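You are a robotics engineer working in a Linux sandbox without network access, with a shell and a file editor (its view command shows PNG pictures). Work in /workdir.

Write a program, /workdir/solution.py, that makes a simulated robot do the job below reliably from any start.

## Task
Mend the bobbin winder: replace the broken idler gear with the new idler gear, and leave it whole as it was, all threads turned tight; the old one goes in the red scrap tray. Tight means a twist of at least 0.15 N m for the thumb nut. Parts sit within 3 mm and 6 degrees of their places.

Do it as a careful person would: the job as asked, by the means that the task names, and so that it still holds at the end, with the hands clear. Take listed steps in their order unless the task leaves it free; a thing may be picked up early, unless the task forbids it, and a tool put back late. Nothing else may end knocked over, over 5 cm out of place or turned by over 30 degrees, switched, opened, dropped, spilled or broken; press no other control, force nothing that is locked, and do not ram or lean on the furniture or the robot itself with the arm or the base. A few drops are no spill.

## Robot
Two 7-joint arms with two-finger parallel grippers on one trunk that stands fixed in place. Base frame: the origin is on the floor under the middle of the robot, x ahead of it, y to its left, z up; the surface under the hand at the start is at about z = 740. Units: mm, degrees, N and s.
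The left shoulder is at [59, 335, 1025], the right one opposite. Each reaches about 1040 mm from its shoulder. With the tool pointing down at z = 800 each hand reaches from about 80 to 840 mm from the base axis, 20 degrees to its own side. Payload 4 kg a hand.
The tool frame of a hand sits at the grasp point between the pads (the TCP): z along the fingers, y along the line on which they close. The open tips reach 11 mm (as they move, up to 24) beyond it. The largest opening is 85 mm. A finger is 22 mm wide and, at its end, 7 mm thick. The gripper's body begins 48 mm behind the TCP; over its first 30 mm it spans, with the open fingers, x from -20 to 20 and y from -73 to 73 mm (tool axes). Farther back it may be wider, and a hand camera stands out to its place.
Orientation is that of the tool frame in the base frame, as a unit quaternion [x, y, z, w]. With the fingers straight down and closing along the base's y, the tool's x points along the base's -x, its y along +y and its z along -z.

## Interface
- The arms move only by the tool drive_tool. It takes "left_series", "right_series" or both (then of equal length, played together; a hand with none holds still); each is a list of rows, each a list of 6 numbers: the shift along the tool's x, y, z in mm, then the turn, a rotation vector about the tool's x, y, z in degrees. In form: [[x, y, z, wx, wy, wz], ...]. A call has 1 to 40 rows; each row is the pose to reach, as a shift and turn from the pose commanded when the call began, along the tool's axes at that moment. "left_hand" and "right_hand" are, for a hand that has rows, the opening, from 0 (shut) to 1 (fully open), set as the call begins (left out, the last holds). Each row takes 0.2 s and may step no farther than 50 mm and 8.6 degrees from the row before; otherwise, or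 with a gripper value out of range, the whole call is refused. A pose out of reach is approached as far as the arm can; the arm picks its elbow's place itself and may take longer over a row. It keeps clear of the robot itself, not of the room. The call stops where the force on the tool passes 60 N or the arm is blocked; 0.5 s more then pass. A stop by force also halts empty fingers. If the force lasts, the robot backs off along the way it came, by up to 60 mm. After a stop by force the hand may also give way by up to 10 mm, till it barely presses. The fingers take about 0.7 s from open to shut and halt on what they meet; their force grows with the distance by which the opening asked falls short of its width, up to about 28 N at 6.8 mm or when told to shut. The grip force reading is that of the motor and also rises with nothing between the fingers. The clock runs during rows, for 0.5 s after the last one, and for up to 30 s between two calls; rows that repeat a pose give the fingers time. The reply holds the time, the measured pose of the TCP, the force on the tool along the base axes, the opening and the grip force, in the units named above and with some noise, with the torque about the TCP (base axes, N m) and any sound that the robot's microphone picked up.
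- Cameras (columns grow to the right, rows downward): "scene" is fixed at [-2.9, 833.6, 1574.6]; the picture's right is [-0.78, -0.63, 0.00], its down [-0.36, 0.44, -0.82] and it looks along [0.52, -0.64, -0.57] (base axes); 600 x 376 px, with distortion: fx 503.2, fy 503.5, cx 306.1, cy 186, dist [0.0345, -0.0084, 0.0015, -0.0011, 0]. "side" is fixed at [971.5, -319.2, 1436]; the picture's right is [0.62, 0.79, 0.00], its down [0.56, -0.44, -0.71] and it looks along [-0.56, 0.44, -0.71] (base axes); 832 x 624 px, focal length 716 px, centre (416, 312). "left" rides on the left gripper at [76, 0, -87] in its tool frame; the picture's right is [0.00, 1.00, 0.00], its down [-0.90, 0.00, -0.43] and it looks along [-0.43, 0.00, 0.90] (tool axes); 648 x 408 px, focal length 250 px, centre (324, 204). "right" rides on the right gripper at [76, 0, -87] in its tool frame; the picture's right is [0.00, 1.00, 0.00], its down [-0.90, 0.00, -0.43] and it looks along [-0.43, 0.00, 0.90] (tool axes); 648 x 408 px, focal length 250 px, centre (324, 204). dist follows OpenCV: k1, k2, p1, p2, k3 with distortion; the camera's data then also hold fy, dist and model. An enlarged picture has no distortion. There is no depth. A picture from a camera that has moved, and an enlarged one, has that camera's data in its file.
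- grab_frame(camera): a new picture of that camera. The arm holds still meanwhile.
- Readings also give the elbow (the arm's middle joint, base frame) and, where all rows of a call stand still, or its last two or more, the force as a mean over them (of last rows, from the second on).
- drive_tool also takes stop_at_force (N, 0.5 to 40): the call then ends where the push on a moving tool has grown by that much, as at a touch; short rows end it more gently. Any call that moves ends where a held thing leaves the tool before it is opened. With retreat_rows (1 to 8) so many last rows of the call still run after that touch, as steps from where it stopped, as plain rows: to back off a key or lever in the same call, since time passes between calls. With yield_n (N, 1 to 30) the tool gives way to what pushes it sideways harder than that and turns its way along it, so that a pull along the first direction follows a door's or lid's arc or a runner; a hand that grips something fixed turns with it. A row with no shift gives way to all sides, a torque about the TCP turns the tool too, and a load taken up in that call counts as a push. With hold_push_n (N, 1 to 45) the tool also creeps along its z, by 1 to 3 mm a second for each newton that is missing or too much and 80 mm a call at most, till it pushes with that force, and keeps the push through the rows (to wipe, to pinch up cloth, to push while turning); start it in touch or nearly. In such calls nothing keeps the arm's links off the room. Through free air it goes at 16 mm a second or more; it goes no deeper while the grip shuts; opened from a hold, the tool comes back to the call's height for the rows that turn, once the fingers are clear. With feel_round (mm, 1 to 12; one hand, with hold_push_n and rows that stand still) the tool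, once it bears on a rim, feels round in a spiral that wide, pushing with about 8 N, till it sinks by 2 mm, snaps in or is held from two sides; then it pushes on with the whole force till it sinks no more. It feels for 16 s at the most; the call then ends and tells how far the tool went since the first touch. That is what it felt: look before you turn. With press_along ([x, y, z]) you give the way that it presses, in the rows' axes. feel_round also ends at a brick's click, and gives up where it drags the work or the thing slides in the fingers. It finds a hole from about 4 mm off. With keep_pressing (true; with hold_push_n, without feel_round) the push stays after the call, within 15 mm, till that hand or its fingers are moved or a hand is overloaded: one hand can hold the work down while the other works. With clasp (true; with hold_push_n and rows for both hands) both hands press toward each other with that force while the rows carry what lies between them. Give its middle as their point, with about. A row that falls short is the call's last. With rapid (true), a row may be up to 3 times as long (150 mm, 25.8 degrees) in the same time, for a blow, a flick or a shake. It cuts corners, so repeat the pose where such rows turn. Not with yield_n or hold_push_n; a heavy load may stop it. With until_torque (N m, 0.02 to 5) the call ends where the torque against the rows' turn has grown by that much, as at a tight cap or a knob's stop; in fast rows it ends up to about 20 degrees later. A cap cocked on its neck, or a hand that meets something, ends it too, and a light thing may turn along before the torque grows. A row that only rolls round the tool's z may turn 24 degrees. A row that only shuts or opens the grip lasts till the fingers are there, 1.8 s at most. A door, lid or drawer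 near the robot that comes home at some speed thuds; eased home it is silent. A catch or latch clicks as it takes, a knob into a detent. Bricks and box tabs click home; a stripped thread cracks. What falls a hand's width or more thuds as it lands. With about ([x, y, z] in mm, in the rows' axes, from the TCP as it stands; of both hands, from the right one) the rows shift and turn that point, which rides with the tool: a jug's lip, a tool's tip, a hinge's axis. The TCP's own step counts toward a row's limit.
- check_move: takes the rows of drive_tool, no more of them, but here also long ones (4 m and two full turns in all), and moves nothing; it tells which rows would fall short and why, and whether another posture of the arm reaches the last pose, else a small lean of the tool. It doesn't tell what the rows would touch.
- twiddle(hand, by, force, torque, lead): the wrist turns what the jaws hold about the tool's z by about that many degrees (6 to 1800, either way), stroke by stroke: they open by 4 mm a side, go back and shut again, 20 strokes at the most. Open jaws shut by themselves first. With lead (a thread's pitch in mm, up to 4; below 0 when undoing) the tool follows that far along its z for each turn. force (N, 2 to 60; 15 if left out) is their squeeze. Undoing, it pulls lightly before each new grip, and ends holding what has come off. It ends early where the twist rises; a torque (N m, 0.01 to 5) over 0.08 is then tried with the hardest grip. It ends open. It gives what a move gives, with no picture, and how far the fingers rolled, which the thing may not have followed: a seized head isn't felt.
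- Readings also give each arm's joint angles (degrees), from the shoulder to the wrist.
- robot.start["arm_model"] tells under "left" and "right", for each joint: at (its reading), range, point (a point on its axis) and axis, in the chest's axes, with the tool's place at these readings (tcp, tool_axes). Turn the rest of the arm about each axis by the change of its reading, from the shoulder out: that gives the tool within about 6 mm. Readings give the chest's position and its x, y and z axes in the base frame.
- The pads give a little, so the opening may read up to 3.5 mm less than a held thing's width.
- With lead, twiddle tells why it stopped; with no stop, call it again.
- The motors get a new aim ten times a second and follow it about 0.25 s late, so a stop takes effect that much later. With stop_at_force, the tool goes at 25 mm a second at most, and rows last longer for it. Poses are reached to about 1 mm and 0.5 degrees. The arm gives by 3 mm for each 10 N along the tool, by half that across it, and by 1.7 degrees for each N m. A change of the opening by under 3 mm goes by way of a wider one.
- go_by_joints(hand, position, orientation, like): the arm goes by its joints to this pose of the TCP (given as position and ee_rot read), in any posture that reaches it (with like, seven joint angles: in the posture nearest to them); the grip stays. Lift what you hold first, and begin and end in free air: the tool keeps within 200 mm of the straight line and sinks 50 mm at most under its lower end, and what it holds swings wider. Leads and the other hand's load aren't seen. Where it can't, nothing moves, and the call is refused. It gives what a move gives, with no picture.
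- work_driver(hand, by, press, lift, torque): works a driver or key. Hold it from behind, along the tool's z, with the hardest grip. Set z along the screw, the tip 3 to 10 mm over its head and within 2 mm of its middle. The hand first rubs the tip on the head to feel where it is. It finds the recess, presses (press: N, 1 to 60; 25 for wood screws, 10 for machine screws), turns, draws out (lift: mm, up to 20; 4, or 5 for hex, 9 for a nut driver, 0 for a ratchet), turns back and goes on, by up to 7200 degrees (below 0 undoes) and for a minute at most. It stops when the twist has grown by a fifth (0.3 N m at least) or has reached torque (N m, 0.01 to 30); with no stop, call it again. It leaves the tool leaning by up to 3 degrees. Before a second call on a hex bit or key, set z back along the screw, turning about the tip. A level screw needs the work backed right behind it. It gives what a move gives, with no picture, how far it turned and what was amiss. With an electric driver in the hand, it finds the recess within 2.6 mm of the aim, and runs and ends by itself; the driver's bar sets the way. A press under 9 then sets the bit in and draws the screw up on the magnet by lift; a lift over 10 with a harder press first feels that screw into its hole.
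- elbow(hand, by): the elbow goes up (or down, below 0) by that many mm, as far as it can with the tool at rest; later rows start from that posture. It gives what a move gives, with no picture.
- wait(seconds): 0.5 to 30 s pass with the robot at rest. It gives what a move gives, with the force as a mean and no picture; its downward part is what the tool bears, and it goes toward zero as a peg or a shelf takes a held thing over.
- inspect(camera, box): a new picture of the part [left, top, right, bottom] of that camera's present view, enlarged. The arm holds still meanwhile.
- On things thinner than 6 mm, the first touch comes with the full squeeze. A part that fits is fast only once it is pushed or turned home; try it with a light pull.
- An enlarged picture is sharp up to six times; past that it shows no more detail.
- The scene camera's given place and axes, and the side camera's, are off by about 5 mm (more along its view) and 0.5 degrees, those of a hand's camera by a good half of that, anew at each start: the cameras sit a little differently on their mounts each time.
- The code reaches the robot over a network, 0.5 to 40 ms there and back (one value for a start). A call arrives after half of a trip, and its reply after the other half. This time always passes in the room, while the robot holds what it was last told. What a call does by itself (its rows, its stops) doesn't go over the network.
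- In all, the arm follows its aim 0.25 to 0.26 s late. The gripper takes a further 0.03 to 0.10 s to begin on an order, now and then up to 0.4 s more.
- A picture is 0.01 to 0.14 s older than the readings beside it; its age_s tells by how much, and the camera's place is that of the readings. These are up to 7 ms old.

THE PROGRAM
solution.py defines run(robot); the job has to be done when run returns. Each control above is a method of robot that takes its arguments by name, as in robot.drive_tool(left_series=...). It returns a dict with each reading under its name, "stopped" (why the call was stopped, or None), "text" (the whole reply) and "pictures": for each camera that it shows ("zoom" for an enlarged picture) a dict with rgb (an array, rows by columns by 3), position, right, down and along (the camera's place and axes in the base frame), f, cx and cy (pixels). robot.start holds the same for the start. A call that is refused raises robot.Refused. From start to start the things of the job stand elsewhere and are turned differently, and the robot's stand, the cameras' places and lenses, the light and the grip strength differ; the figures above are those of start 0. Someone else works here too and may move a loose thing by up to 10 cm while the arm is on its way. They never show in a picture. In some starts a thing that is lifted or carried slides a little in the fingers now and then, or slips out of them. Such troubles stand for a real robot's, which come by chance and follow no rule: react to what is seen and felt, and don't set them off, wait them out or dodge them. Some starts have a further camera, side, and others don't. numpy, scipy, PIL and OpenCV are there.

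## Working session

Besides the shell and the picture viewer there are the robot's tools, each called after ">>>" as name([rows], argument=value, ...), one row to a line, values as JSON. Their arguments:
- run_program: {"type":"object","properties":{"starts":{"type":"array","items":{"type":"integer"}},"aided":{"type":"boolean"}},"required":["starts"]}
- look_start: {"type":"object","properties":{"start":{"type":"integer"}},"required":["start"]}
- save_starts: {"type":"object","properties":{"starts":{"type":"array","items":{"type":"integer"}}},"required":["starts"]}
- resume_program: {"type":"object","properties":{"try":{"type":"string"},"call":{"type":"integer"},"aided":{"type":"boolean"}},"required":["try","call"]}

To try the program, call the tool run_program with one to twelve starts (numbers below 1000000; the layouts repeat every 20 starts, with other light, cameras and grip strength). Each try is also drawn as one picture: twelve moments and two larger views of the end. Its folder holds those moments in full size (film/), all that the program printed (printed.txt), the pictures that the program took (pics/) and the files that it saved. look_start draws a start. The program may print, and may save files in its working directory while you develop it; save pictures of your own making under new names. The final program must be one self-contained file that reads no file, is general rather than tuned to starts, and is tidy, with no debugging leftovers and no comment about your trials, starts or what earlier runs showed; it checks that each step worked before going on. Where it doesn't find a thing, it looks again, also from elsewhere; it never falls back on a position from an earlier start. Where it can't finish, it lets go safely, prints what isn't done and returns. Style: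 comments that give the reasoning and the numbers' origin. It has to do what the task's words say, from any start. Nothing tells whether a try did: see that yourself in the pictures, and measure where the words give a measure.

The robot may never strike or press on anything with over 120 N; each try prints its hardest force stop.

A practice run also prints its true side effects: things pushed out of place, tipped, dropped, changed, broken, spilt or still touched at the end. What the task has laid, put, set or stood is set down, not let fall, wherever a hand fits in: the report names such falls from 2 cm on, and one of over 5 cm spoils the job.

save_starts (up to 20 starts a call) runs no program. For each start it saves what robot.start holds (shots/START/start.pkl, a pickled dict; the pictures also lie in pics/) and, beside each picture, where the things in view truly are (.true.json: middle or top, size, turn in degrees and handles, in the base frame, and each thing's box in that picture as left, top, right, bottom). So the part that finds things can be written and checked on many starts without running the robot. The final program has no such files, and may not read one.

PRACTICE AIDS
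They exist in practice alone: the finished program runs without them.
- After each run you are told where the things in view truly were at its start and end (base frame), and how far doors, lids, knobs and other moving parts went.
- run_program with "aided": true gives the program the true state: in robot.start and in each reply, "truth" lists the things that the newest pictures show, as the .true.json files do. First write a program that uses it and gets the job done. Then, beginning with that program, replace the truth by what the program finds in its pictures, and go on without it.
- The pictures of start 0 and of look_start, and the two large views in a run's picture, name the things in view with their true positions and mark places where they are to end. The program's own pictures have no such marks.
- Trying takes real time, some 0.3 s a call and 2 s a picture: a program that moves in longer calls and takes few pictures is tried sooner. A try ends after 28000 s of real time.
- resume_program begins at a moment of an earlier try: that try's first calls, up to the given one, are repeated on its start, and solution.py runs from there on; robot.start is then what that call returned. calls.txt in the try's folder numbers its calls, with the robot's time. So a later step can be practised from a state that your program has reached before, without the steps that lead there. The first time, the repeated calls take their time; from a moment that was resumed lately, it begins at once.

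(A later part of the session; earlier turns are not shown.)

```bash
cd /workdir; wc src/*; cat src/a_shapes.py src/b_vision.py
```

```text
  239  1378  9963 src/a_shapes.py
  250  1686 13479 src/b_vision.py
  126   660  5727 src/c_arm.py
  428  3017 23087 src/d_bench.py
  616  3668 31928 src/e_job.py
   66   625  5283 src/z_dev.py
 1725 11034 89467 total
"""Mend the bobbin winder: swap its broken idler gear for the new one.

The crank, both thumb nuts and the bridge plate come off and are laid aside,
the broken gear goes in the red tray, the new one on its pin, and the rest goes
back on in reverse order. The left arm does all the work and its hand camera
all the measuring: the known outline of a thing is fitted to the edges in a
picture. Each step is checked by sight or feel before the next begins.

Units are mm, degrees, N and N m. A pose is a 4 x 4 matrix in the base frame.
"""
import math
from contextlib import suppress
from functools import cached_property, lru_cache

import cv2
import numpy as np
from numpy.linalg import inv, norm
from scipy.ndimage import gaussian_filter, maximum_filter, maximum_filter1d, minimum_filter1d
from scipy.spatial import ConvexHull
from scipy.spatial.transform import Rotation


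class Trouble(Exception):
    """A step went wrong in a way that another attempt may put right."""


class Stuck(Exception):
    """The job can't be finished."""


# ---------------------------------------------------------------- poses

def shift(x=0., y=0., z=0.):
    pose = np.eye(4)
    pose[:3, 3] = x, y, z
    return pose


def turn(x=0., y=0., z=0.):
    """The pose of a rotation vector in degrees."""
    pose = np.eye(4)
    pose[:3, :3] = Rotation.from_rotvec([x, y, z], degrees=True).as_matrix()
    return pose


def as_row(pose):
    """Shift and rotation vector of a pose: a row for drive_tool."""
    return np.r_[pose[:3, 3], Rotation.from_matrix(pose[:3, :3]).as_rotvec(degrees=True)]


def as_pose(row):
    return shift(*row[:3]) @ turn(*row[3:])


def apply(pose, points):
    return np.asarray(points, float) @ pose[:3, :3].T + pose[:3, 3]


def moved_to(pose, place):
    return shift(*(np.asarray(place) - pose[:3, 3])) @ pose


def wrap(angle, period=360.):
    return (angle + period / 2) % period - period / 2


def heading(pose):
    """Turn about the vertical, read off the y axis, which a lean leaves alone."""
    return math.degrees(math.atan2(-pose[0, 1], pose[1, 1]))


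def angle_between(a, b):
    """The angle between unit vectors; a may be a list of them."""
    return np.degrees(np.arccos(np.clip(np.dot(a, b), -1, 1)))


def slant(tool):
    """How far the fingers are from pointing straight down."""
    return angle_between(tool[:3, 2], (0, 0, -1))


def apart(a, b):
    return norm(a[:3, 3] - b[:3, 3])


def alike(a, b, distance, angle):
    """Whether two poses differ by less than a distance and an angle."""
    return apart(a, b) < distance and np.vdot(a[:3, :3], b[:3, :3]) > 1 + 2 * math.cos(math.radians(angle))


def downward(place, yaw, lean=0.):
    """A tool pose with the fingers down; a lean above 0 lifts the camera's side."""
    return shift(*place) @ turn(z=yaw) @ turn(y=180 + lean)


def grid(*sides):
    return np.stack(np.meshgrid(*sides, indexing='ij'), -1).reshape(-1, len(sides)).astype(float)


def span(reach, step):
    count = int(reach / step)
    return np.arange(-count, count + 1) * step


# ---------------------------------------------------------------- shapes

def ring(radius, z, x=0., y=0., corners=32):
    angle = np.arange(corners) * 2 * math.pi / corners
    return np.c_[x + radius * np.cos(angle), y + radius * np.sin(angle), np.full(corners, z)]


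def lathe(profile, x=0., y=0., corners=32):
    """Corners of a round body, from its (radius, z) pairs."""
    return np.vstack([ring(radius, z, x, y, corners) for radius, z in profile])


def slab(half_x, half_y, profile):
    """Corners of a box with round ends; the halves reach to the roundings' middles."""
    return np.vstack([lathe(profile, x, y, 12) for x, y in grid((-half_x, half_x), (-half_y, half_y))])


def teeth(z):
    """An idler's rim: 28 teeth of module 1.5, 2.9 wide at the root and 1.4 at the tip."""
    tooth = [[19.1, -1.45, z], [22.45, -.7, z], [22.45, .7, z], [19.1, 1.45, z]]
    return np.vstack([apply(turn(z=k * TOOTH), tooth) for k in range(28)])


class Solid:
    """A convex body. Its silhouette is looked for if it has a tint (see TINTS)."""

    def __init__(self, points, tint=None):
        hull = ConvexHull(points)
        self.points, self.tint = hull.points[hull.vertices], tint
        self.faces, self.normals = hull.points[hull.simplices], hull.equations[:, :3]
        self.planes = np.unique(hull.equations.round(4), axis=0)

    def showing(self, eye):
        """The corners of the silhouette. A glossy teal face loses its colour when seen at under 14 degrees."""
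        if self.tint != 'teal':
            return self.points
        rays = eye - self.faces.mean(1)
        return self.faces[(rays * self.normals).sum(1) > math.sin(math.radians(14)) * norm(rays, axis=1)].reshape(-1, 3)

    def outside(self, points):
        """How far each point lies outside each face."""
        return points @ self.planes[:, :3].T + self.planes[:, 3]

    def hides(self, eye, points, grown):
        """Which lines of sight pass through the body, grown by that many mm."""
        near, far = self.outside(points) - grown, self.outside(eye) - grown
        crossing = near / np.where(near == far, 1e-9, near - far)
        enter = np.where(near >= far, crossing, 0).max(1)
        leave = np.where(near < far, crossing, 1).min(1)
        return np.maximum(enter, 0) < np.minimum(leave, 1)


class Shape:
    """Solids, and sharp rims on their faces as (corners, 1 if facing up or -1 if down)."""

    def __init__(self, solids, rims=()):
        self.solids, self.rims = solids, rims
        self.points = np.vstack([solid.points for solid in solids] + [rim for rim, _ in rims])
        self.middle = (self.points.min(0) + self.points.max(0)) / 2
        self.radius = norm(self.points - self.middle, axis=1).max()

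    @cached_property
    def skin(self):
        """Points some 5 mm apart all over the surface, to check clearances with."""
        points = [self.points]
        for solid in self.solids:
            low, high = solid.points.min(0), solid.points.max(0)
            cells = grid(*(np.linspace(a, b, int((b - a) / 5) + 2) for a, b in zip(low, high)))
            depth = solid.outside(cells).max(1)
            points.append(cells[(depth < .1) & (depth > -4)])
        return np.vstack(points)


# The sizes are those of this make of winder, as measured on its parts. A part's
# origin is the middle of its underside. The bed's x runs along the row of gears
# from the drive gear to the spindle.
TOOTH = 360 / 28
STUDS, DRIVE, PIN, SPINDLE = (-77., 75.), -35., 13., 43.
BED_TOP, TRAY_FLOOR, TRAY_RIM = 22., 4., 16.
EDGE = [(4.6 * math.cos(a), 4.6 * math.sin(a)) for a in np.radians([0, 22.5, 45, 67.5, 85])]
BED = Shape(
    [Solid(slab(90.06, 43.12, [(r, z) for r, h in EDGE for z in (7.4 - h, 17.4 + h)]), 'teal')]
    + [Solid(lathe([(radius, 0), (radius, top)], x, corners=12)) for x, radius, top in (
        (STUDS[0], 7.5, 46), (STUDS[0], 3, 66), (STUDS[1], 7.5, 46), (STUDS[1], 3, 66),
        (DRIVE, 28.5, 32), (DRIVE, 11, 45), (DRIVE, 6, 56), (DRIVE, 4, 65), (PIN, 3, 39.5),
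        (SPINDLE, 10.5, 32), (SPINDLE, 6, 45), (SPINDLE, 3, 72))])
TRAY = Shape([Solid(slab(43, 33, [(10, 0), (12, 14), (11, TRAY_RIM)]), 'any')])
# A tray as it stands in the way: a floor of 100 by 80 with four walls round it.
HOLLOW = Shape([Solid(grid((-55, 55), (-45, 45), (0, TRAY_FLOOR)))]
               + [Solid(grid(x, y, (0, TRAY_RIM)) * (side, side, 1)) for side in (1, -1)
                  for x, y in (((-55, 55), (40, 45)), ((50, 55), (-45, 45)))])
GEAR = Shape(
    [Solid(lathe([(19.1, 0), (19.1, 10)])), Solid(lathe([(11, 10), (11, 21.2), (10.2, 22)]), 'any')],
    [(teeth(10), 1), (ring(3.45, 21.8), 1), (teeth(0), -1), (ring(3.45, .2), -1)])
# From afar, or before it is known how it is turned, the teeth blur into a ring.
ROUGH_GEAR = Shape([Solid(lathe([(21.5, 0), (21.5, 10)]), 'any'), GEAR.solids[1]],
                   [(ring(21.5, 10), 1), (ring(10.6, 21.6), 1), (ring(21.5, 0), -1)])
PLATE = Shape(
    [Solid(grid((-88, 88), (-13, 13), (0, 8)))],
    [(rim, facing) for z, facing in ((8, 1), (0, -1)) for rim in (
        np.array([[-88, -13, z], [88, -13, z], [88, 13, z], [-88, 13, z]], float),
        ring(3.7, z, -76), ring(6.75, z, -34), ring(3.8, z, 44), ring(3.7, z, 76))])
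NUT = Shape([Solid(lathe([(10.9, 2.9), (11.9, 3.9), (11.9, 15), (10.9, 16)]), 'dark'),
             Solid(lathe([(7, 0), (7, 2.9)], corners=16))],
            [(ring(3.4, 16), 1), (ring(7, 0), -1), (ring(3.4, 0), -1)])
CRANK = Shape(
    [Solid(lathe([(10.2, 0), (11, .8), (11, 23.7), (10.2, 24.5)]), 'any'),
     Solid(grid((-5.8, 5.8), (-41.7, 0), (20, 23.5)), 'any'),
     Solid(lathe([(4.5, 23.5), (7.1, 29.5), (8.3, 42), (5, 47.2)], y=-36, corners=24), 'any')],
    [(ring(10.2, 24.5), 1), (ring(10.2, 0), -1), (ring(4.3, 0), -1)])


def fingertips(opening):
    """How far the tips reach past the TCP: they swing on links of 57 mm, 24 at the most."""
    return 24 - 57.15 + math.sqrt(57.15 ** 2 - (opening / 2 - 6) ** 2)


@lru_cache(maxsize=None)
def hand_shape(opening):
    """The hand in tool axes: pads, fingers, links, then body, camera and wrist."""
    pad, tip = opening / 2, fingertips(opening)
    solids = []
    for side in (1, -1):
        solids += [Solid(points * [1, side, 1]) for points in (
            grid((-11, 11), (pad, pad + 7.5), (tip - 38, tip)),
            np.vstack([grid((-8, 8), (pad + 7, pad + 14), (tip - 18,)),
                       grid((-13, 13), (pad, pad + 22), (tip - 48,))]),
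            np.vstack([grid((-19, 19), (pad, pad + 27), (tip - 42,)),
                       grid((-20, 20), (8, min(73, pad + 50)), (-78,))]))]
    return Shape(solids + [Solid(grid((-20, 20), (-38, 38), (-78, -55))),
                           Solid(lathe([(38, -78), (50, -130), (55, -350)], corners=12))])


# The camera's housing, left out of the hand because it hides nothing from its own lens.
HOUSING = Shape([Solid(grid((50, 105), (-25, 25), (-130, -78)))])


# ---------------------------------------------------------------- seeing

# The hand camera's nominal place on the tool, from the robot's description.
MOUNT = shift(76.2, 0, -87.5) @ turn(y=-25.5) @ turn(z=90)
# The table's wood, the grey card for the white balance.
WOOD = np.array([215., 184., 147.])
# Weights of red, green and blue by which a solid outdoes what is round it, and the least that
# it scores by them. With the tint 'any', a step of either sign in any colour counts as an edge.
TINTS = {'teal': (np.array([-1., 1., 0.]), 6), 'dark': (np.full(3, -1 / 3), -125)}
# How far (mm and degrees, one sigma) a fit may shift and turn a thing that lies still.
RESTING = (10, 10, 0, 0, 0, 10)
# From far off its height is left a little free, since the camera's is known to 3 mm only.
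FAR_OFF = (10, 10, 1, 0, 0, 10)
TUMBLED = (3, 3, 3, 8, 8, 8)
FIXED = (0,) * 6


class View:
    """One picture of the hand camera, and what the hand hid in it."""

    def __init__(self, picture, camera, opening):
        self.camera = camera
        self.image = cv2.GaussianBlur((picture['rgb'] * camera.gains).astype(np.float32), (0, 0), .7)
        self.size = np.array(self.image.shape[1::-1])
        axes = np.array([picture['right'], picture['down'], picture['along']]).T
        self.given = shift(*picture['position'])
        self.given[:3, :3] = Rotation.from_matrix(axes).as_matrix()
        self.tool = self.given @ inv(MOUNT)
        self.hand = hand_shape(round(opening))
        self.opening, self.raw = opening, picture  #DEV
        # cx and cy count from the picture's corner, array indices from the first pixel's middle.
        self.f, self.centre = picture['f'], np.array([picture['cx'], picture['cy']]) - .5
        self.fields = {}

    @property
    def pose(self):
        return self.given @ self.camera.error

    def project(self, points):
        """Pixels of points, and the mm that a pixel covers at each."""
        seen = apply(inv(self.pose), points)
        scale = np.maximum(seen[..., 2], 1.) / self.f
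        return self.centre + seen[..., :2] / scale[..., None], scale

    def sample(self, image, pixels):
        pixels = pixels.astype(np.float32)
        return cv2.remap(image, pixels[..., 0], pixels[..., 1], cv2.INTER_LINEAR)

    def shows(self, points, others):
        """Which points are in the picture and not behind the hand or one of the others."""
        pixels, _ = self.project(points)
        shown = ((pixels > 4) & (pixels < self.size - 5)).all(1)
        for shape, pose in [(self.hand, self.tool), *others]:
            shown[shown] = ~self.hidden(shape, pose, points[shown], .5)
        return shown

    def hidden(self, shape, pose, points, grown):
        back = inv(pose)
        eye, points = apply(back, self.pose[:3, 3]), apply(back, points)
        rays = (points - eye) / norm(points - eye, axis=1, keepdims=True)
        near = norm(np.cross(rays, shape.middle - eye), axis=1) < shape.radius + 1
        hidden = np.zeros(len(points), bool)
        if near.any():
            hidden[near] = np.any([solid.hides(eye, points[near], grown) for solid in shape.solids], 0)
        return hidden

    def outline(self, shape, pose, others):
        """Points on the shape's visible edges, their outward normals in the picture, their tints."""
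        loops, eye = [], apply(inv(pose), self.pose[:3, 3])
        for solid in shape.solids:
            if solid.tint:
                corners = apply(pose, solid.showing(eye))
                hull = cv2.convexHull(self.project(corners)[0].astype(np.float32), returnPoints=False)
                loops.append((corners[hull[:, 0]], solid.tint))
        loops += [(apply(pose, rim), 'any') for rim, facing in shape.rims if facing * (eye[2] - rim[0, 2]) > 0]
        points, normals, tints = [np.zeros((0, 3))], [np.zeros((0, 2))], []
        for corners, tint in loops:
            corners = np.vstack([corners, corners[:1]])
            sides = np.diff(self.project(corners)[0], axis=0)
            run = np.r_[0, np.cumsum(norm(sides, axis=1))]
            # A sample every 4 pixels, 300 on a loop at the most.
            at = np.linspace(0, run[-1], int(np.clip(run[-1] / 4, 8, 300)) + 2)[1:-1]
            along = sides[np.searchsorted(run, at) - 1]
            points.append(np.transpose([np.interp(at, run, axis) for axis in corners.T]))
            normals.append(along[:, ::-1] * [1, -1] / norm(along, axis=1, keepdims=True))
            tints += [tint] * len(at)
        points, normals, tints = np.vstack(points), np.vstack(normals), np.array(tints)
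        keep = self.shows(points, others)
        keep[keep] = ~self.hidden(shape, pose, points[keep], -.4)
        return points[keep], normals[keep], tints[keep]

    def edges(self, points, normals, tints, reach):
        """How far out along each normal the likeliest edge lies (mm; nan if there is none)."""
        pixels, scale = self.project(points)
        reach = max(reach / np.median(scale), 1.5)
        steps = span(reach + 3, .5)
        lines = pixels[:, None] + steps[:, None] * normals[:, None]
        across = normals[:, None, ::-1] * [1, -1]
        colours = sum(self.sample(self.image, lines + k * across) for k in (-1.5, 0, 1.5)) / 3
        change, inside, steps = colours[:, 2:-6] - colours[:, 6:-2], colours[:, :-10], steps[5:-5]
        strength = norm(change, axis=2) / math.sqrt(3)
        tinted = np.ones((len(points), len(steps)), bool)
        for name, (weights, least) in TINTS.items():
            strength[tints == name] = change[tints == name] @ weights
            tinted[tints == name] = inside[tints == name] @ weights > least
        before, here, after = strength[:, :-2], strength[:, 1:-1], strength[:, 2:]
        # Under 4 levels a step is grain. A near weak edge may beat a far strong one.
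        merit = np.sqrt(np.abs(here)) * np.exp(-.5 * (steps / reach) ** 2)
        merit *= (here >= before) & (here > after) & (here > 4) & tinted
        best = np.arange(len(merit)), merit.argmax(1)
        bend = np.minimum(before[best] - 2 * here[best] + after[best], -1e-6)
        offset = steps[best[1]] + .25 * (before[best] - after[best]) / bend
        return np.where(merit[best] > 0, offset * scale, np.nan)

    def directions(self, blur):
        """Cosine and sine of twice the edges' direction, fading to 0 where there is no edge."""
        if blur not in self.fields:
            smooth = cv2.GaussianBlur(self.image, (0, 0), blur)
            down, right = np.gradient(smooth * blur, axis=(0, 1))
            xx, yy, xy = (right * right).sum(2), (down * down).sum(2), (right * down).sum(2)
            self.fields[blur] = np.dstack([xx - yy, 2 * xy]) / (xx + yy + 60)[..., None]
        return self.fields[blur]

    def covered(self, bodies):
        """The pixels of some (pose, solid), and two more all round."""
        mask = np.zeros(self.image.shape[:2], np.uint8)
        for pose, solid in bodies:
            pixels = np.clip(self.project(apply(pose, solid.points))[0], -9999, 9999)
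            hull = cv2.convexHull(pixels.round().astype(np.int32))
            cv2.fillConvexPoly(mask, hull, 1)
            cv2.polylines(mask, [hull], True, 1, 5)
        return mask > 0

    def colour(self, name):
        """The pixels of a colour class, by hue (degrees), saturation and brightness; the hand's left out."""
        hue, strong, bright = cv2.split(cv2.cvtColor(self.image, cv2.COLOR_RGB2HSV))
        bright = bright / np.percentile(bright, 70)
        mask = {'teal': (hue > 150) & (hue < 200) & (strong > .25) & (bright > .2),
                'blue': (hue > 200) & (hue < 250) & (strong > .22) & (bright > .2),
                'red': (abs(wrap(hue)) < 14) & (strong > .48) & (bright > .2),
                'brown': (hue > 13) & (hue < 27) & (strong > .25) & (bright > .15) & (bright < .75),
                'orange': (hue > 24) & (hue < 56) & (strong > .55) & (bright > .2),
                'pale': (strong < .16) & (bright > .6),
                'dark': (strong < .25) & (bright < .55)}[name]
        # Where two colours blur into each other there is a thin line of a third.
        mask = cv2.morphologyEx(mask.astype(np.uint8), cv2.MORPH_OPEN, np.ones((3, 3), np.uint8)) > 0
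        return mask & ~self.covered([(self.tool, solid) for solid in self.hand.solids])


def vote(views, shape, pose, shifts, others, blur):
    """The shift of a pose that lays most of its outline along edges, and how well it does.

    The blur (mm) bridges the gap between one shift and the next.
    """
    merit = np.zeros(len(shifts))
    for view in views:
        points, normals, _ = view.outline(shape, pose, others)
        if len(points) >= 12:
            every = len(points) // 150 + 1
            points, (across, down) = points[::every], normals[::every].T
            pixels, scale = view.project(points + shifts[:, None])
            field = view.sample(view.directions(max(1, round(blur / scale[0].mean()))), pixels)
            merit += (field[..., 0] * (across ** 2 - down ** 2) + field[..., 1] * 2 * across * down).mean(1)
    return merit.max(), shift(*shifts[merit.argmax()]) @ pose


def refine(views, shape, start, freedom, others, axes=np.eye(3), mount=FIXED, reaches=(1.5, 1.5, 1., .6, .4)):
    """Fit a pose to the edges by least squares, with the camera's mount if that is free.

    Returns the pose and the share of its outline that lies on an edge in the worst view.
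    """
    camera, error = views[0].camera, views[0].camera.error
    pose, change = start, np.zeros(12)
    prior = np.diag(np.maximum(np.r_[freedom, mount], 1e-4) ** -2.)
    for reach in reaches:
        slopes, gaps, pixel, shares = [], [], [], []
        for view in views:
            points, normals, tints = view.outline(shape, pose, others)
            if len(points) < 12:
                return start, 0.
            gap, scale = view.edges(points, normals, tints, reach), view.project(points)[1]
            shares.append(np.mean(np.abs(gap) < np.maximum(.35, .8 * scale)))
            seen = apply(inv(view.pose), points)
            pull = np.c_[normals, -(normals * seen[:, :2]).sum(1) / seen[:, 2]]
            world = pull @ view.pose[:3, :3].T
            slope = np.c_[world @ axes, np.radians(np.cross(points - pose[:3, 3], world) @ axes),
                          -pull, -np.radians(np.cross(seen, pull))]
            found = np.isfinite(gap)
            slopes.append(slope[found])
            gaps.append(gap[found])
            pixel.append(scale[found])
        slopes, gaps, pixel = np.vstack(slopes), np.concatenate(gaps), np.concatenate(pixel)
        step = np.zeros(12)
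        for _ in range(4):
            # Neighbouring samples err alike, so each counts as good to 0.5 mm only.
            stray = (gaps - slopes @ step) / np.maximum(reach / 3, .4 * pixel)
            weighted = slopes.T / ((1 + stray ** 2) * np.maximum(.5, pixel) ** 2)
            step = np.linalg.solve(weighted @ slopes + prior, weighted @ gaps - prior @ change)
        change += step
        pose = moved_to(turn(*axes @ change[3:6]) @ start, start[:3, 3] + axes @ change[:3])
        if any(mount):
            camera.error = error @ as_pose(change[6:])
    return pose, min(shares)


def locate(view, shape, guesses, shifts, freedom, others, axes=np.eye(3)):
    """The best fit of a shape near the guessed poses (the likeliest first), and its share of edges."""
    blur = .6 * norm(shifts[1] - shifts[0])
    votes = sorted((vote([view], shape, guess, shifts, others, blur) for guess in guesses), key=lambda v: -v[0])
    starts = [guesses[0]] + [pose for _, pose in votes[:3]]
    fits = [refine([view], shape, pose, freedom, others, axes) for pose in starts]
    best = max(fits, key=lambda fit: fit[1])
    DEV.fit(view, shape, guesses, shifts, freedom, others, axes, best)  #DEV
    return best


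class Camera:
    """The left hand's camera, with the error of its mount and its white balance."""

    def __init__(self, robot, arm):
        self.robot, self.arm = robot, arm
        self.error, self.gains = np.eye(4), np.ones(3)
        # The wood fills most of the upper half of the first picture; the hand is in the lower.
        self.wide = View(robot.start['pictures']['left'], self, 85)

    def balance(self):
        rgb = self.robot.grab_frame(camera='left')['pictures']['left']['rgb']
        rows, columns = rgb.shape[:2]
        wood = np.median(rgb[rows // 5:rows // 2, columns // 6:-columns // 6].reshape(-1, 3), axis=0)
        self.gains = WOOD / np.maximum(wood, 1)

    def look(self, points=None):
        """A new picture: the whole view, or enlarged round some points."""
        if points is None:
            picture = self.robot.grab_frame(camera='left')['pictures']['left']
        else:
            self.wide.given = self.arm.pose @ MOUNT
            pixels, size = self.wide.project(points)[0], self.wide.size
            low, high = np.clip(pixels.min(0), 0, size), np.clip(pixels.max(0), 0, size)
            # Enlarging more than six times shows nothing new.
            half = size / 2 * np.clip(((high - low) / size).max(), 1 / 6, 1)
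            middle = np.clip((low + high) / 2, half, size - half)
            box = [int(round(side)) for side in (*(middle - half), *(middle + half))]
            picture = self.robot.inspect(camera='left', box=box)['pictures']['zoom']
        view = View(picture, self, self.arm.opening)
        DEV.shot(view)  #DEV
        self.arm.believe(view.tool)
        return view
```

```bash
cd /workdir; cat src/c_arm.py; cat src/z_dev.py; cat dev/build.py
```

```text
# ---------------------------------------------------------------- moving

FULL_OPENING = 85.


class Arm:
    """One arm. Rows count from the pose last commanded, so that is kept track of as the aim."""

    def __init__(self, robot, side):
        self.robot, self.side, self.reply = robot, side, robot.start
        joint = np.array(robot.start['arm_model'][side]['point'][1])
        self.shoulder = np.array(robot.start['chest position']) + joint @ np.array(robot.start['chest axes'])
        self.offset = np.zeros(3)
        self.aim = self.pose

    def read(self, name):
        return np.array(self.reply[f'{self.side}_{name}'], float)

    @property
    def opening(self):
        return float(np.clip(self.read('opening'), 0, FULL_OPENING))

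    @property
    def pose(self):
        pose = shift(*self.read('position') + self.offset)
        pose[:3, :3] = Rotation.from_quat(self.read('ee_rot')).as_matrix()
        return pose

    def believe(self, pose):
        """Tie the readings to the tool's place in the newest picture; they differ by some 0.3 mm."""
        change = (pose - self.pose)[:3, 3]
        self.offset, self.aim = self.offset + change, shift(*change) @ self.aim

    def trust(self, share):
        """Move the aim by a share toward the measured pose, so that a lasting error is made up for."""
        self.aim = self.aim @ as_pose(share * as_row(inv(self.aim) @ self.pose))

    def easy_yaw(self, place):
        """The yaw at which the last joint is in the middle of its range, elbow up."""
        x, y = (place - self.shoulder)[:2]
        return 172 + 1.15 * math.degrees(math.atan2(y, x))

    def yaw(self, pose):
        """A pose's yaw, counted so that turning to it never crosses the last joint's stop."""
        easy = self.easy_yaw(pose[:3, 3])
        return easy + wrap(heading(pose) - easy)

    def outward(self, place):
        """The level direction from the shoulder to a place."""
        way = (place - self.shoulder) * (1, 1, 0)
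        return way / norm(way)

    def reaches(self, pose):
        """The wrist lies 310 behind the TCP; the arm's links of 421 and 314 span 243 to 735."""
        stretch = norm(apply(pose, (0, 0, -310)) - self.shoulder)
        return 290 < stretch < 708 and abs(self.yaw(pose) - self.easy_yaw(pose[:3, 3])) < 155

    def manages(self, goal):
        """Ask the robot whether the arm can go to a pose; a strong slant may run a joint to its end."""
        back = inv(self.aim)
        rows = [as_row(back @ pose).tolist() for pose in self.between(self.aim, goal, 100, 20)]
        return 'fall short' not in self.robot.check_move(**{f'{self.side}_series': rows})['text']

    def between(self, start, end, step, swing):
        """Poses from start (left out) to end, at most step mm and swing degrees apart."""
        yaw = self.yaw(end) - self.yaw(start)
        rest = as_row(inv(start) @ turn(z=-yaw) @ end)[3:]
        count = math.ceil(max(apart(start, end) / step, (abs(yaw) + norm(rest)) / swing, 1))
        return [moved_to(turn(z=yaw * t) @ start @ turn(*rest * t), start[:3, 3] * (1 - t) + end[:3, 3] * t)
                for t in np.arange(1, count + 1) / count]

    def drive(self, rows, opening=None, **options):
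        """One call of drive_tool; returns why it stopped, or None."""
        rows = np.asarray(rows, float)
        options[f'{self.side}_series'] = rows.tolist()
        if opening is not None:
            options[f'{self.side}_hand'] = min(opening / FULL_OPENING, 1.)
        self.reply = self.robot.drive_tool(**options)
        self.aim = self.aim @ as_pose(rows[-1])
        DEV.err(self)  #DEV
        # A stop or a push leaves the commanded pose where the tool got to.
        reset = self.reply['stopped'] or 'hold_push_n' in options or apart(self.aim, self.pose) > 8
        self.trust(1 if reset else .25)
        return self.reply['stopped']

    def follow(self, poses, step=40., swing=8., pause=0, **options):
        """Go through the poses, after that many still rows; returns why it stopped, or None."""
        way = [self.aim] * pause
        for start, end in zip([self.aim, *poses], poses):
            way += self.between(start, end, step, swing)
        for first in range(0, len(way), 40):
            back = inv(self.aim)
            stopped = self.drive([as_row(back @ pose) for pose in way[first:first + 40]], **options)
            if stopped:
                return stopped
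        return None

    def rise(self, height, **options):
        """Go straight up, or down if below 0; returns why it stopped, or None."""
        return self.follow([shift(z=height) @ self.aim], **options)

    def settle(self, goal):
        """Nudge the tool onto a pose. The joints move in steps, which leave it about 1 mm off."""
        for _ in range(3):
            if norm(as_row(inv(self.pose) @ goal)[:2]) < .55:
                break
            self.trust(.5)
            self.follow([goal])
        DEV.note('   settled', _, as_row(inv(self.pose) @ goal))  #DEV

    def set_fingers(self, opening):
        self.drive([np.zeros(6)] * 2, opening)

    def unwind(self, goal, joints):
        """Go to a pose high in free air in a known posture, whatever posture the arm is in."""
        try:
            self.reply = self.robot.go_by_joints(
                hand=self.side, position=goal[:3, 3].tolist(), like=list(joints),
                orientation=Rotation.from_matrix(goal[:3, :3]).as_quat().tolist())
            self.aim = self.pose
        except self.robot.Refused:
            DEV.note('go_by_joints refused')  #DEV
            self.follow([moved_to(self.aim, goal[:3, 3])])
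        DEV.note('unwound', self.side, self.read('position'), self.read('joint angles'))  #DEV


import json as _json, pickle as _pickle, time as _time
def tilt(pose): return math.degrees(math.acos(np.clip(pose[2, 2], -1, 1)))
class _Dev:
    def __init__(s): s.f = None; s.n = 0; s.k = 0; s.nfit = 0; s.t = 0; s.last = {}; s.fits = []
    def open(s): s.f = open('notes.txt', 'w'); s.g = open('log.txt', 'w')
    def note(s, *a):
        if s.f:
            print(s.n, s.t, *[np.round(x, 2).tolist() if isinstance(x, (np.ndarray, float, np.floating)) else x for x in a], file=s.f); s.f.flush()
    def err(s, arm):
        if not arm.reply['stopped'] and apart(arm.aim, arm.pose) > 2.8: s.note('      aim error', (arm.pose - arm.aim)[:3, 3])
    def shot(s, view): view.k = s.k
    def name(s, shape): return next((k for k, v in globals().items() if v is shape), 'BED+' if shape.solids[0] is BED.solids[0] else 'TRAY+')
    def pose(s, T): return '(%.1f %.1f %.1f | %.1f t%.1f)' % (*T[:3, 3], heading(T), tilt(T))
    def draw(s, view, shape, pose, others):
        im = np.clip(view.image[:, :, ::-1], 0, 255).astype(np.uint8).copy()
        P, n, t = view.outline(shape, pose, others)
        if len(P):
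            g = view.edges(P, n, t, .4); uv, sc = view.project(P)
            for p, ok in zip(uv, np.abs(g) < np.maximum(.35, .8 * sc)):
                cv2.circle(im, tuple(np.round(p * 16).astype(int).tolist()), 16, (0, 255, 0) if ok else (0, 0, 255), -1, cv2.LINE_AA, 4)
        return im
    def fit(s, view, shape, guesses, shifts, freedom, others, axes, best):
        s.lastfit = (view, shape, best[0], others)
        if not s.f: return
        s.nfit += 1; d = best[0][:3, 3] - guesses[0][:3, 3]
        s.note('   fit', s.nfit, s.name(shape), 'pic', view.k, s.pose(best[0]), 'score %.2f' % best[1], 'd', axes.T @ d)
        im = s.draw(view, shape, best[0], others); cv2.putText(im, '%d %s %.2f' % (s.nfit, s.name(shape), best[1]), (4, 400), 0, .6, (255, 0, 255), 2)
        cv2.imwrite('fit%03d.jpg' % s.nfit, im, [cv2.IMWRITE_JPEG_QUALITY, 80])
        s.fits.append(dict(k=view.k, opening=view.opening if hasattr(view, 'opening') else None, error=view.camera.error, gains=view.camera.gains, shape=s.name(shape), riders=[x.points for x in shape.solids if x not in BED.solids + TRAY.solids] if '+' in s.name(shape) else None, guesses=guesses, shifts=shifts.astype(np.float16), freedom=freedom, others=[(s.name(a), b) for a, b in others], axes=axes, best=best))
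    def state(s, B, part, views, **more):
        T = [t for t in s.last.get('truth', []) if 'centre' in t]
        return dict(index=B.things.index(part), name=part.name, truth=T, poses=[t.pose for t in B.things], astray=[t.astray for t in B.things], carriers=[B.things.index(t.carrier) if t.carrier in B.things else None for t in B.things], table=B.table, error=B.camera.error, gains=B.camera.gains, leaflet=cv2.imencode('.png', np.clip(B.leaflet, 0, 255).astype(np.uint8))[1], views=[dict(v.raw, rgb=cv2.imencode('.png', np.ascontiguousarray(v.raw['rgb']))[1], opening=v.opening) for v in views], **more)
    def marks(s, B, part, views, near, places):
        if not s.f: return
        s.nh = getattr(s, 'nh', 0) + 1
        s.note('   marks', s.nh, part.name, len(views), [np.round(p).tolist() for p in places[:4]]); s.truth(part.name.split()[-1])
        _pickle.dump(s.state(B, part, views, near=near), open('marks%02d.pkl' % s.nh, 'wb'))
    def tumbled(s, B, part, views, place, fits):
        if not s.f: return
        s.nt = getattr(s, 'nt', 0) + 1
        s.note('   tumbled', s.nt, part.name, [(round(float(q), 2), round(tilt(p))) for p, q in fits[:5]], apply(fits[0][0], part.shape.middle) if fits else None); s.truth(part.name.split()[-1])
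        _pickle.dump(s.state(B, part, views, place=place), open('tumbled%02d.pkl' % s.nt, 'wb'))
        if fits: cv2.imwrite('tumbled%02d.jpg' % s.nt, np.hstack([s.draw(v, part.shape, fits[0][0], B.others(part))[:, 100:-100] for v in views]))
    def close(s): _pickle.dump(s.fits, open('fits.pkl', 'wb'))
    def truth(s, *names):
        s.note('      truth', [(t['name'], t['centre'], t['yaw'], t['tilt'], t['foot_top_z']) for t in s.last.get('truth', []) if 'centre' in t and any(n in t['name'] for n in names)])
    def wrap(s, robot):
        s.open()
        class R:
            start = robot.start; Refused = robot.Refused
            def __getattr__(_, name):
                fn = getattr(robot, name)
                def call(**kw):
                    r = fn(**kw); s.n += 1; s.t = r.get('time', s.t); s.last = r
                    if name in ('inspect', 'grab_frame'): s.k += 1
                    d = {k: v for k, v in r.items() if k not in ('pictures', 'arm_model')}
                    s.g.write(_json.dumps({'n': s.n, 'call': name, 'kw': {k: (v if 'series' not in k else [len(v), v[-1]]) for k, v in kw.items()}, 'r': d}, default=lambda o: np.asarray(o).tolist()) + '\n'); s.g.flush()
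                    if name not in ('inspect', 'grab_frame'):
                        ex = [l[:160] for l in r['text'].split('\n') if l and not l.startswith(('left_', 'right_', 'chest', 'time', 'left joints', 'right joints'))]
                        if ex: s.note('      >', name, ex, 'F', r.get('left_contact_force'), 'o', r.get('left_opening'))
                    return r
                return call
        return R()
DEV = _Dev()
import sys, glob
final = len(sys.argv) > 1 and sys.argv[1] == 'final'
src = ''.join(open(f).read() for f in sorted(glob.glob('/workdir/src/[a-e]_*.py')))
if final:
    src = ''.join(l for l in src.splitlines(True) if not l.rstrip().endswith('#DEV'))
    assert 'DEV' not in src
    open('/workdir/solution.py', 'w').write(src)
else:
    src += open('/workdir/src/z_dev.py').read()
    open('/workdir/dev/sol.py', 'w').write(src)
    if len(sys.argv) > 1 and sys.argv[1] != 'dev': src += open(sys.argv[1]).read()
    open('/workdir/solution.py', 'w').write(src)
print(len(src.splitlines()), 'lines')
```

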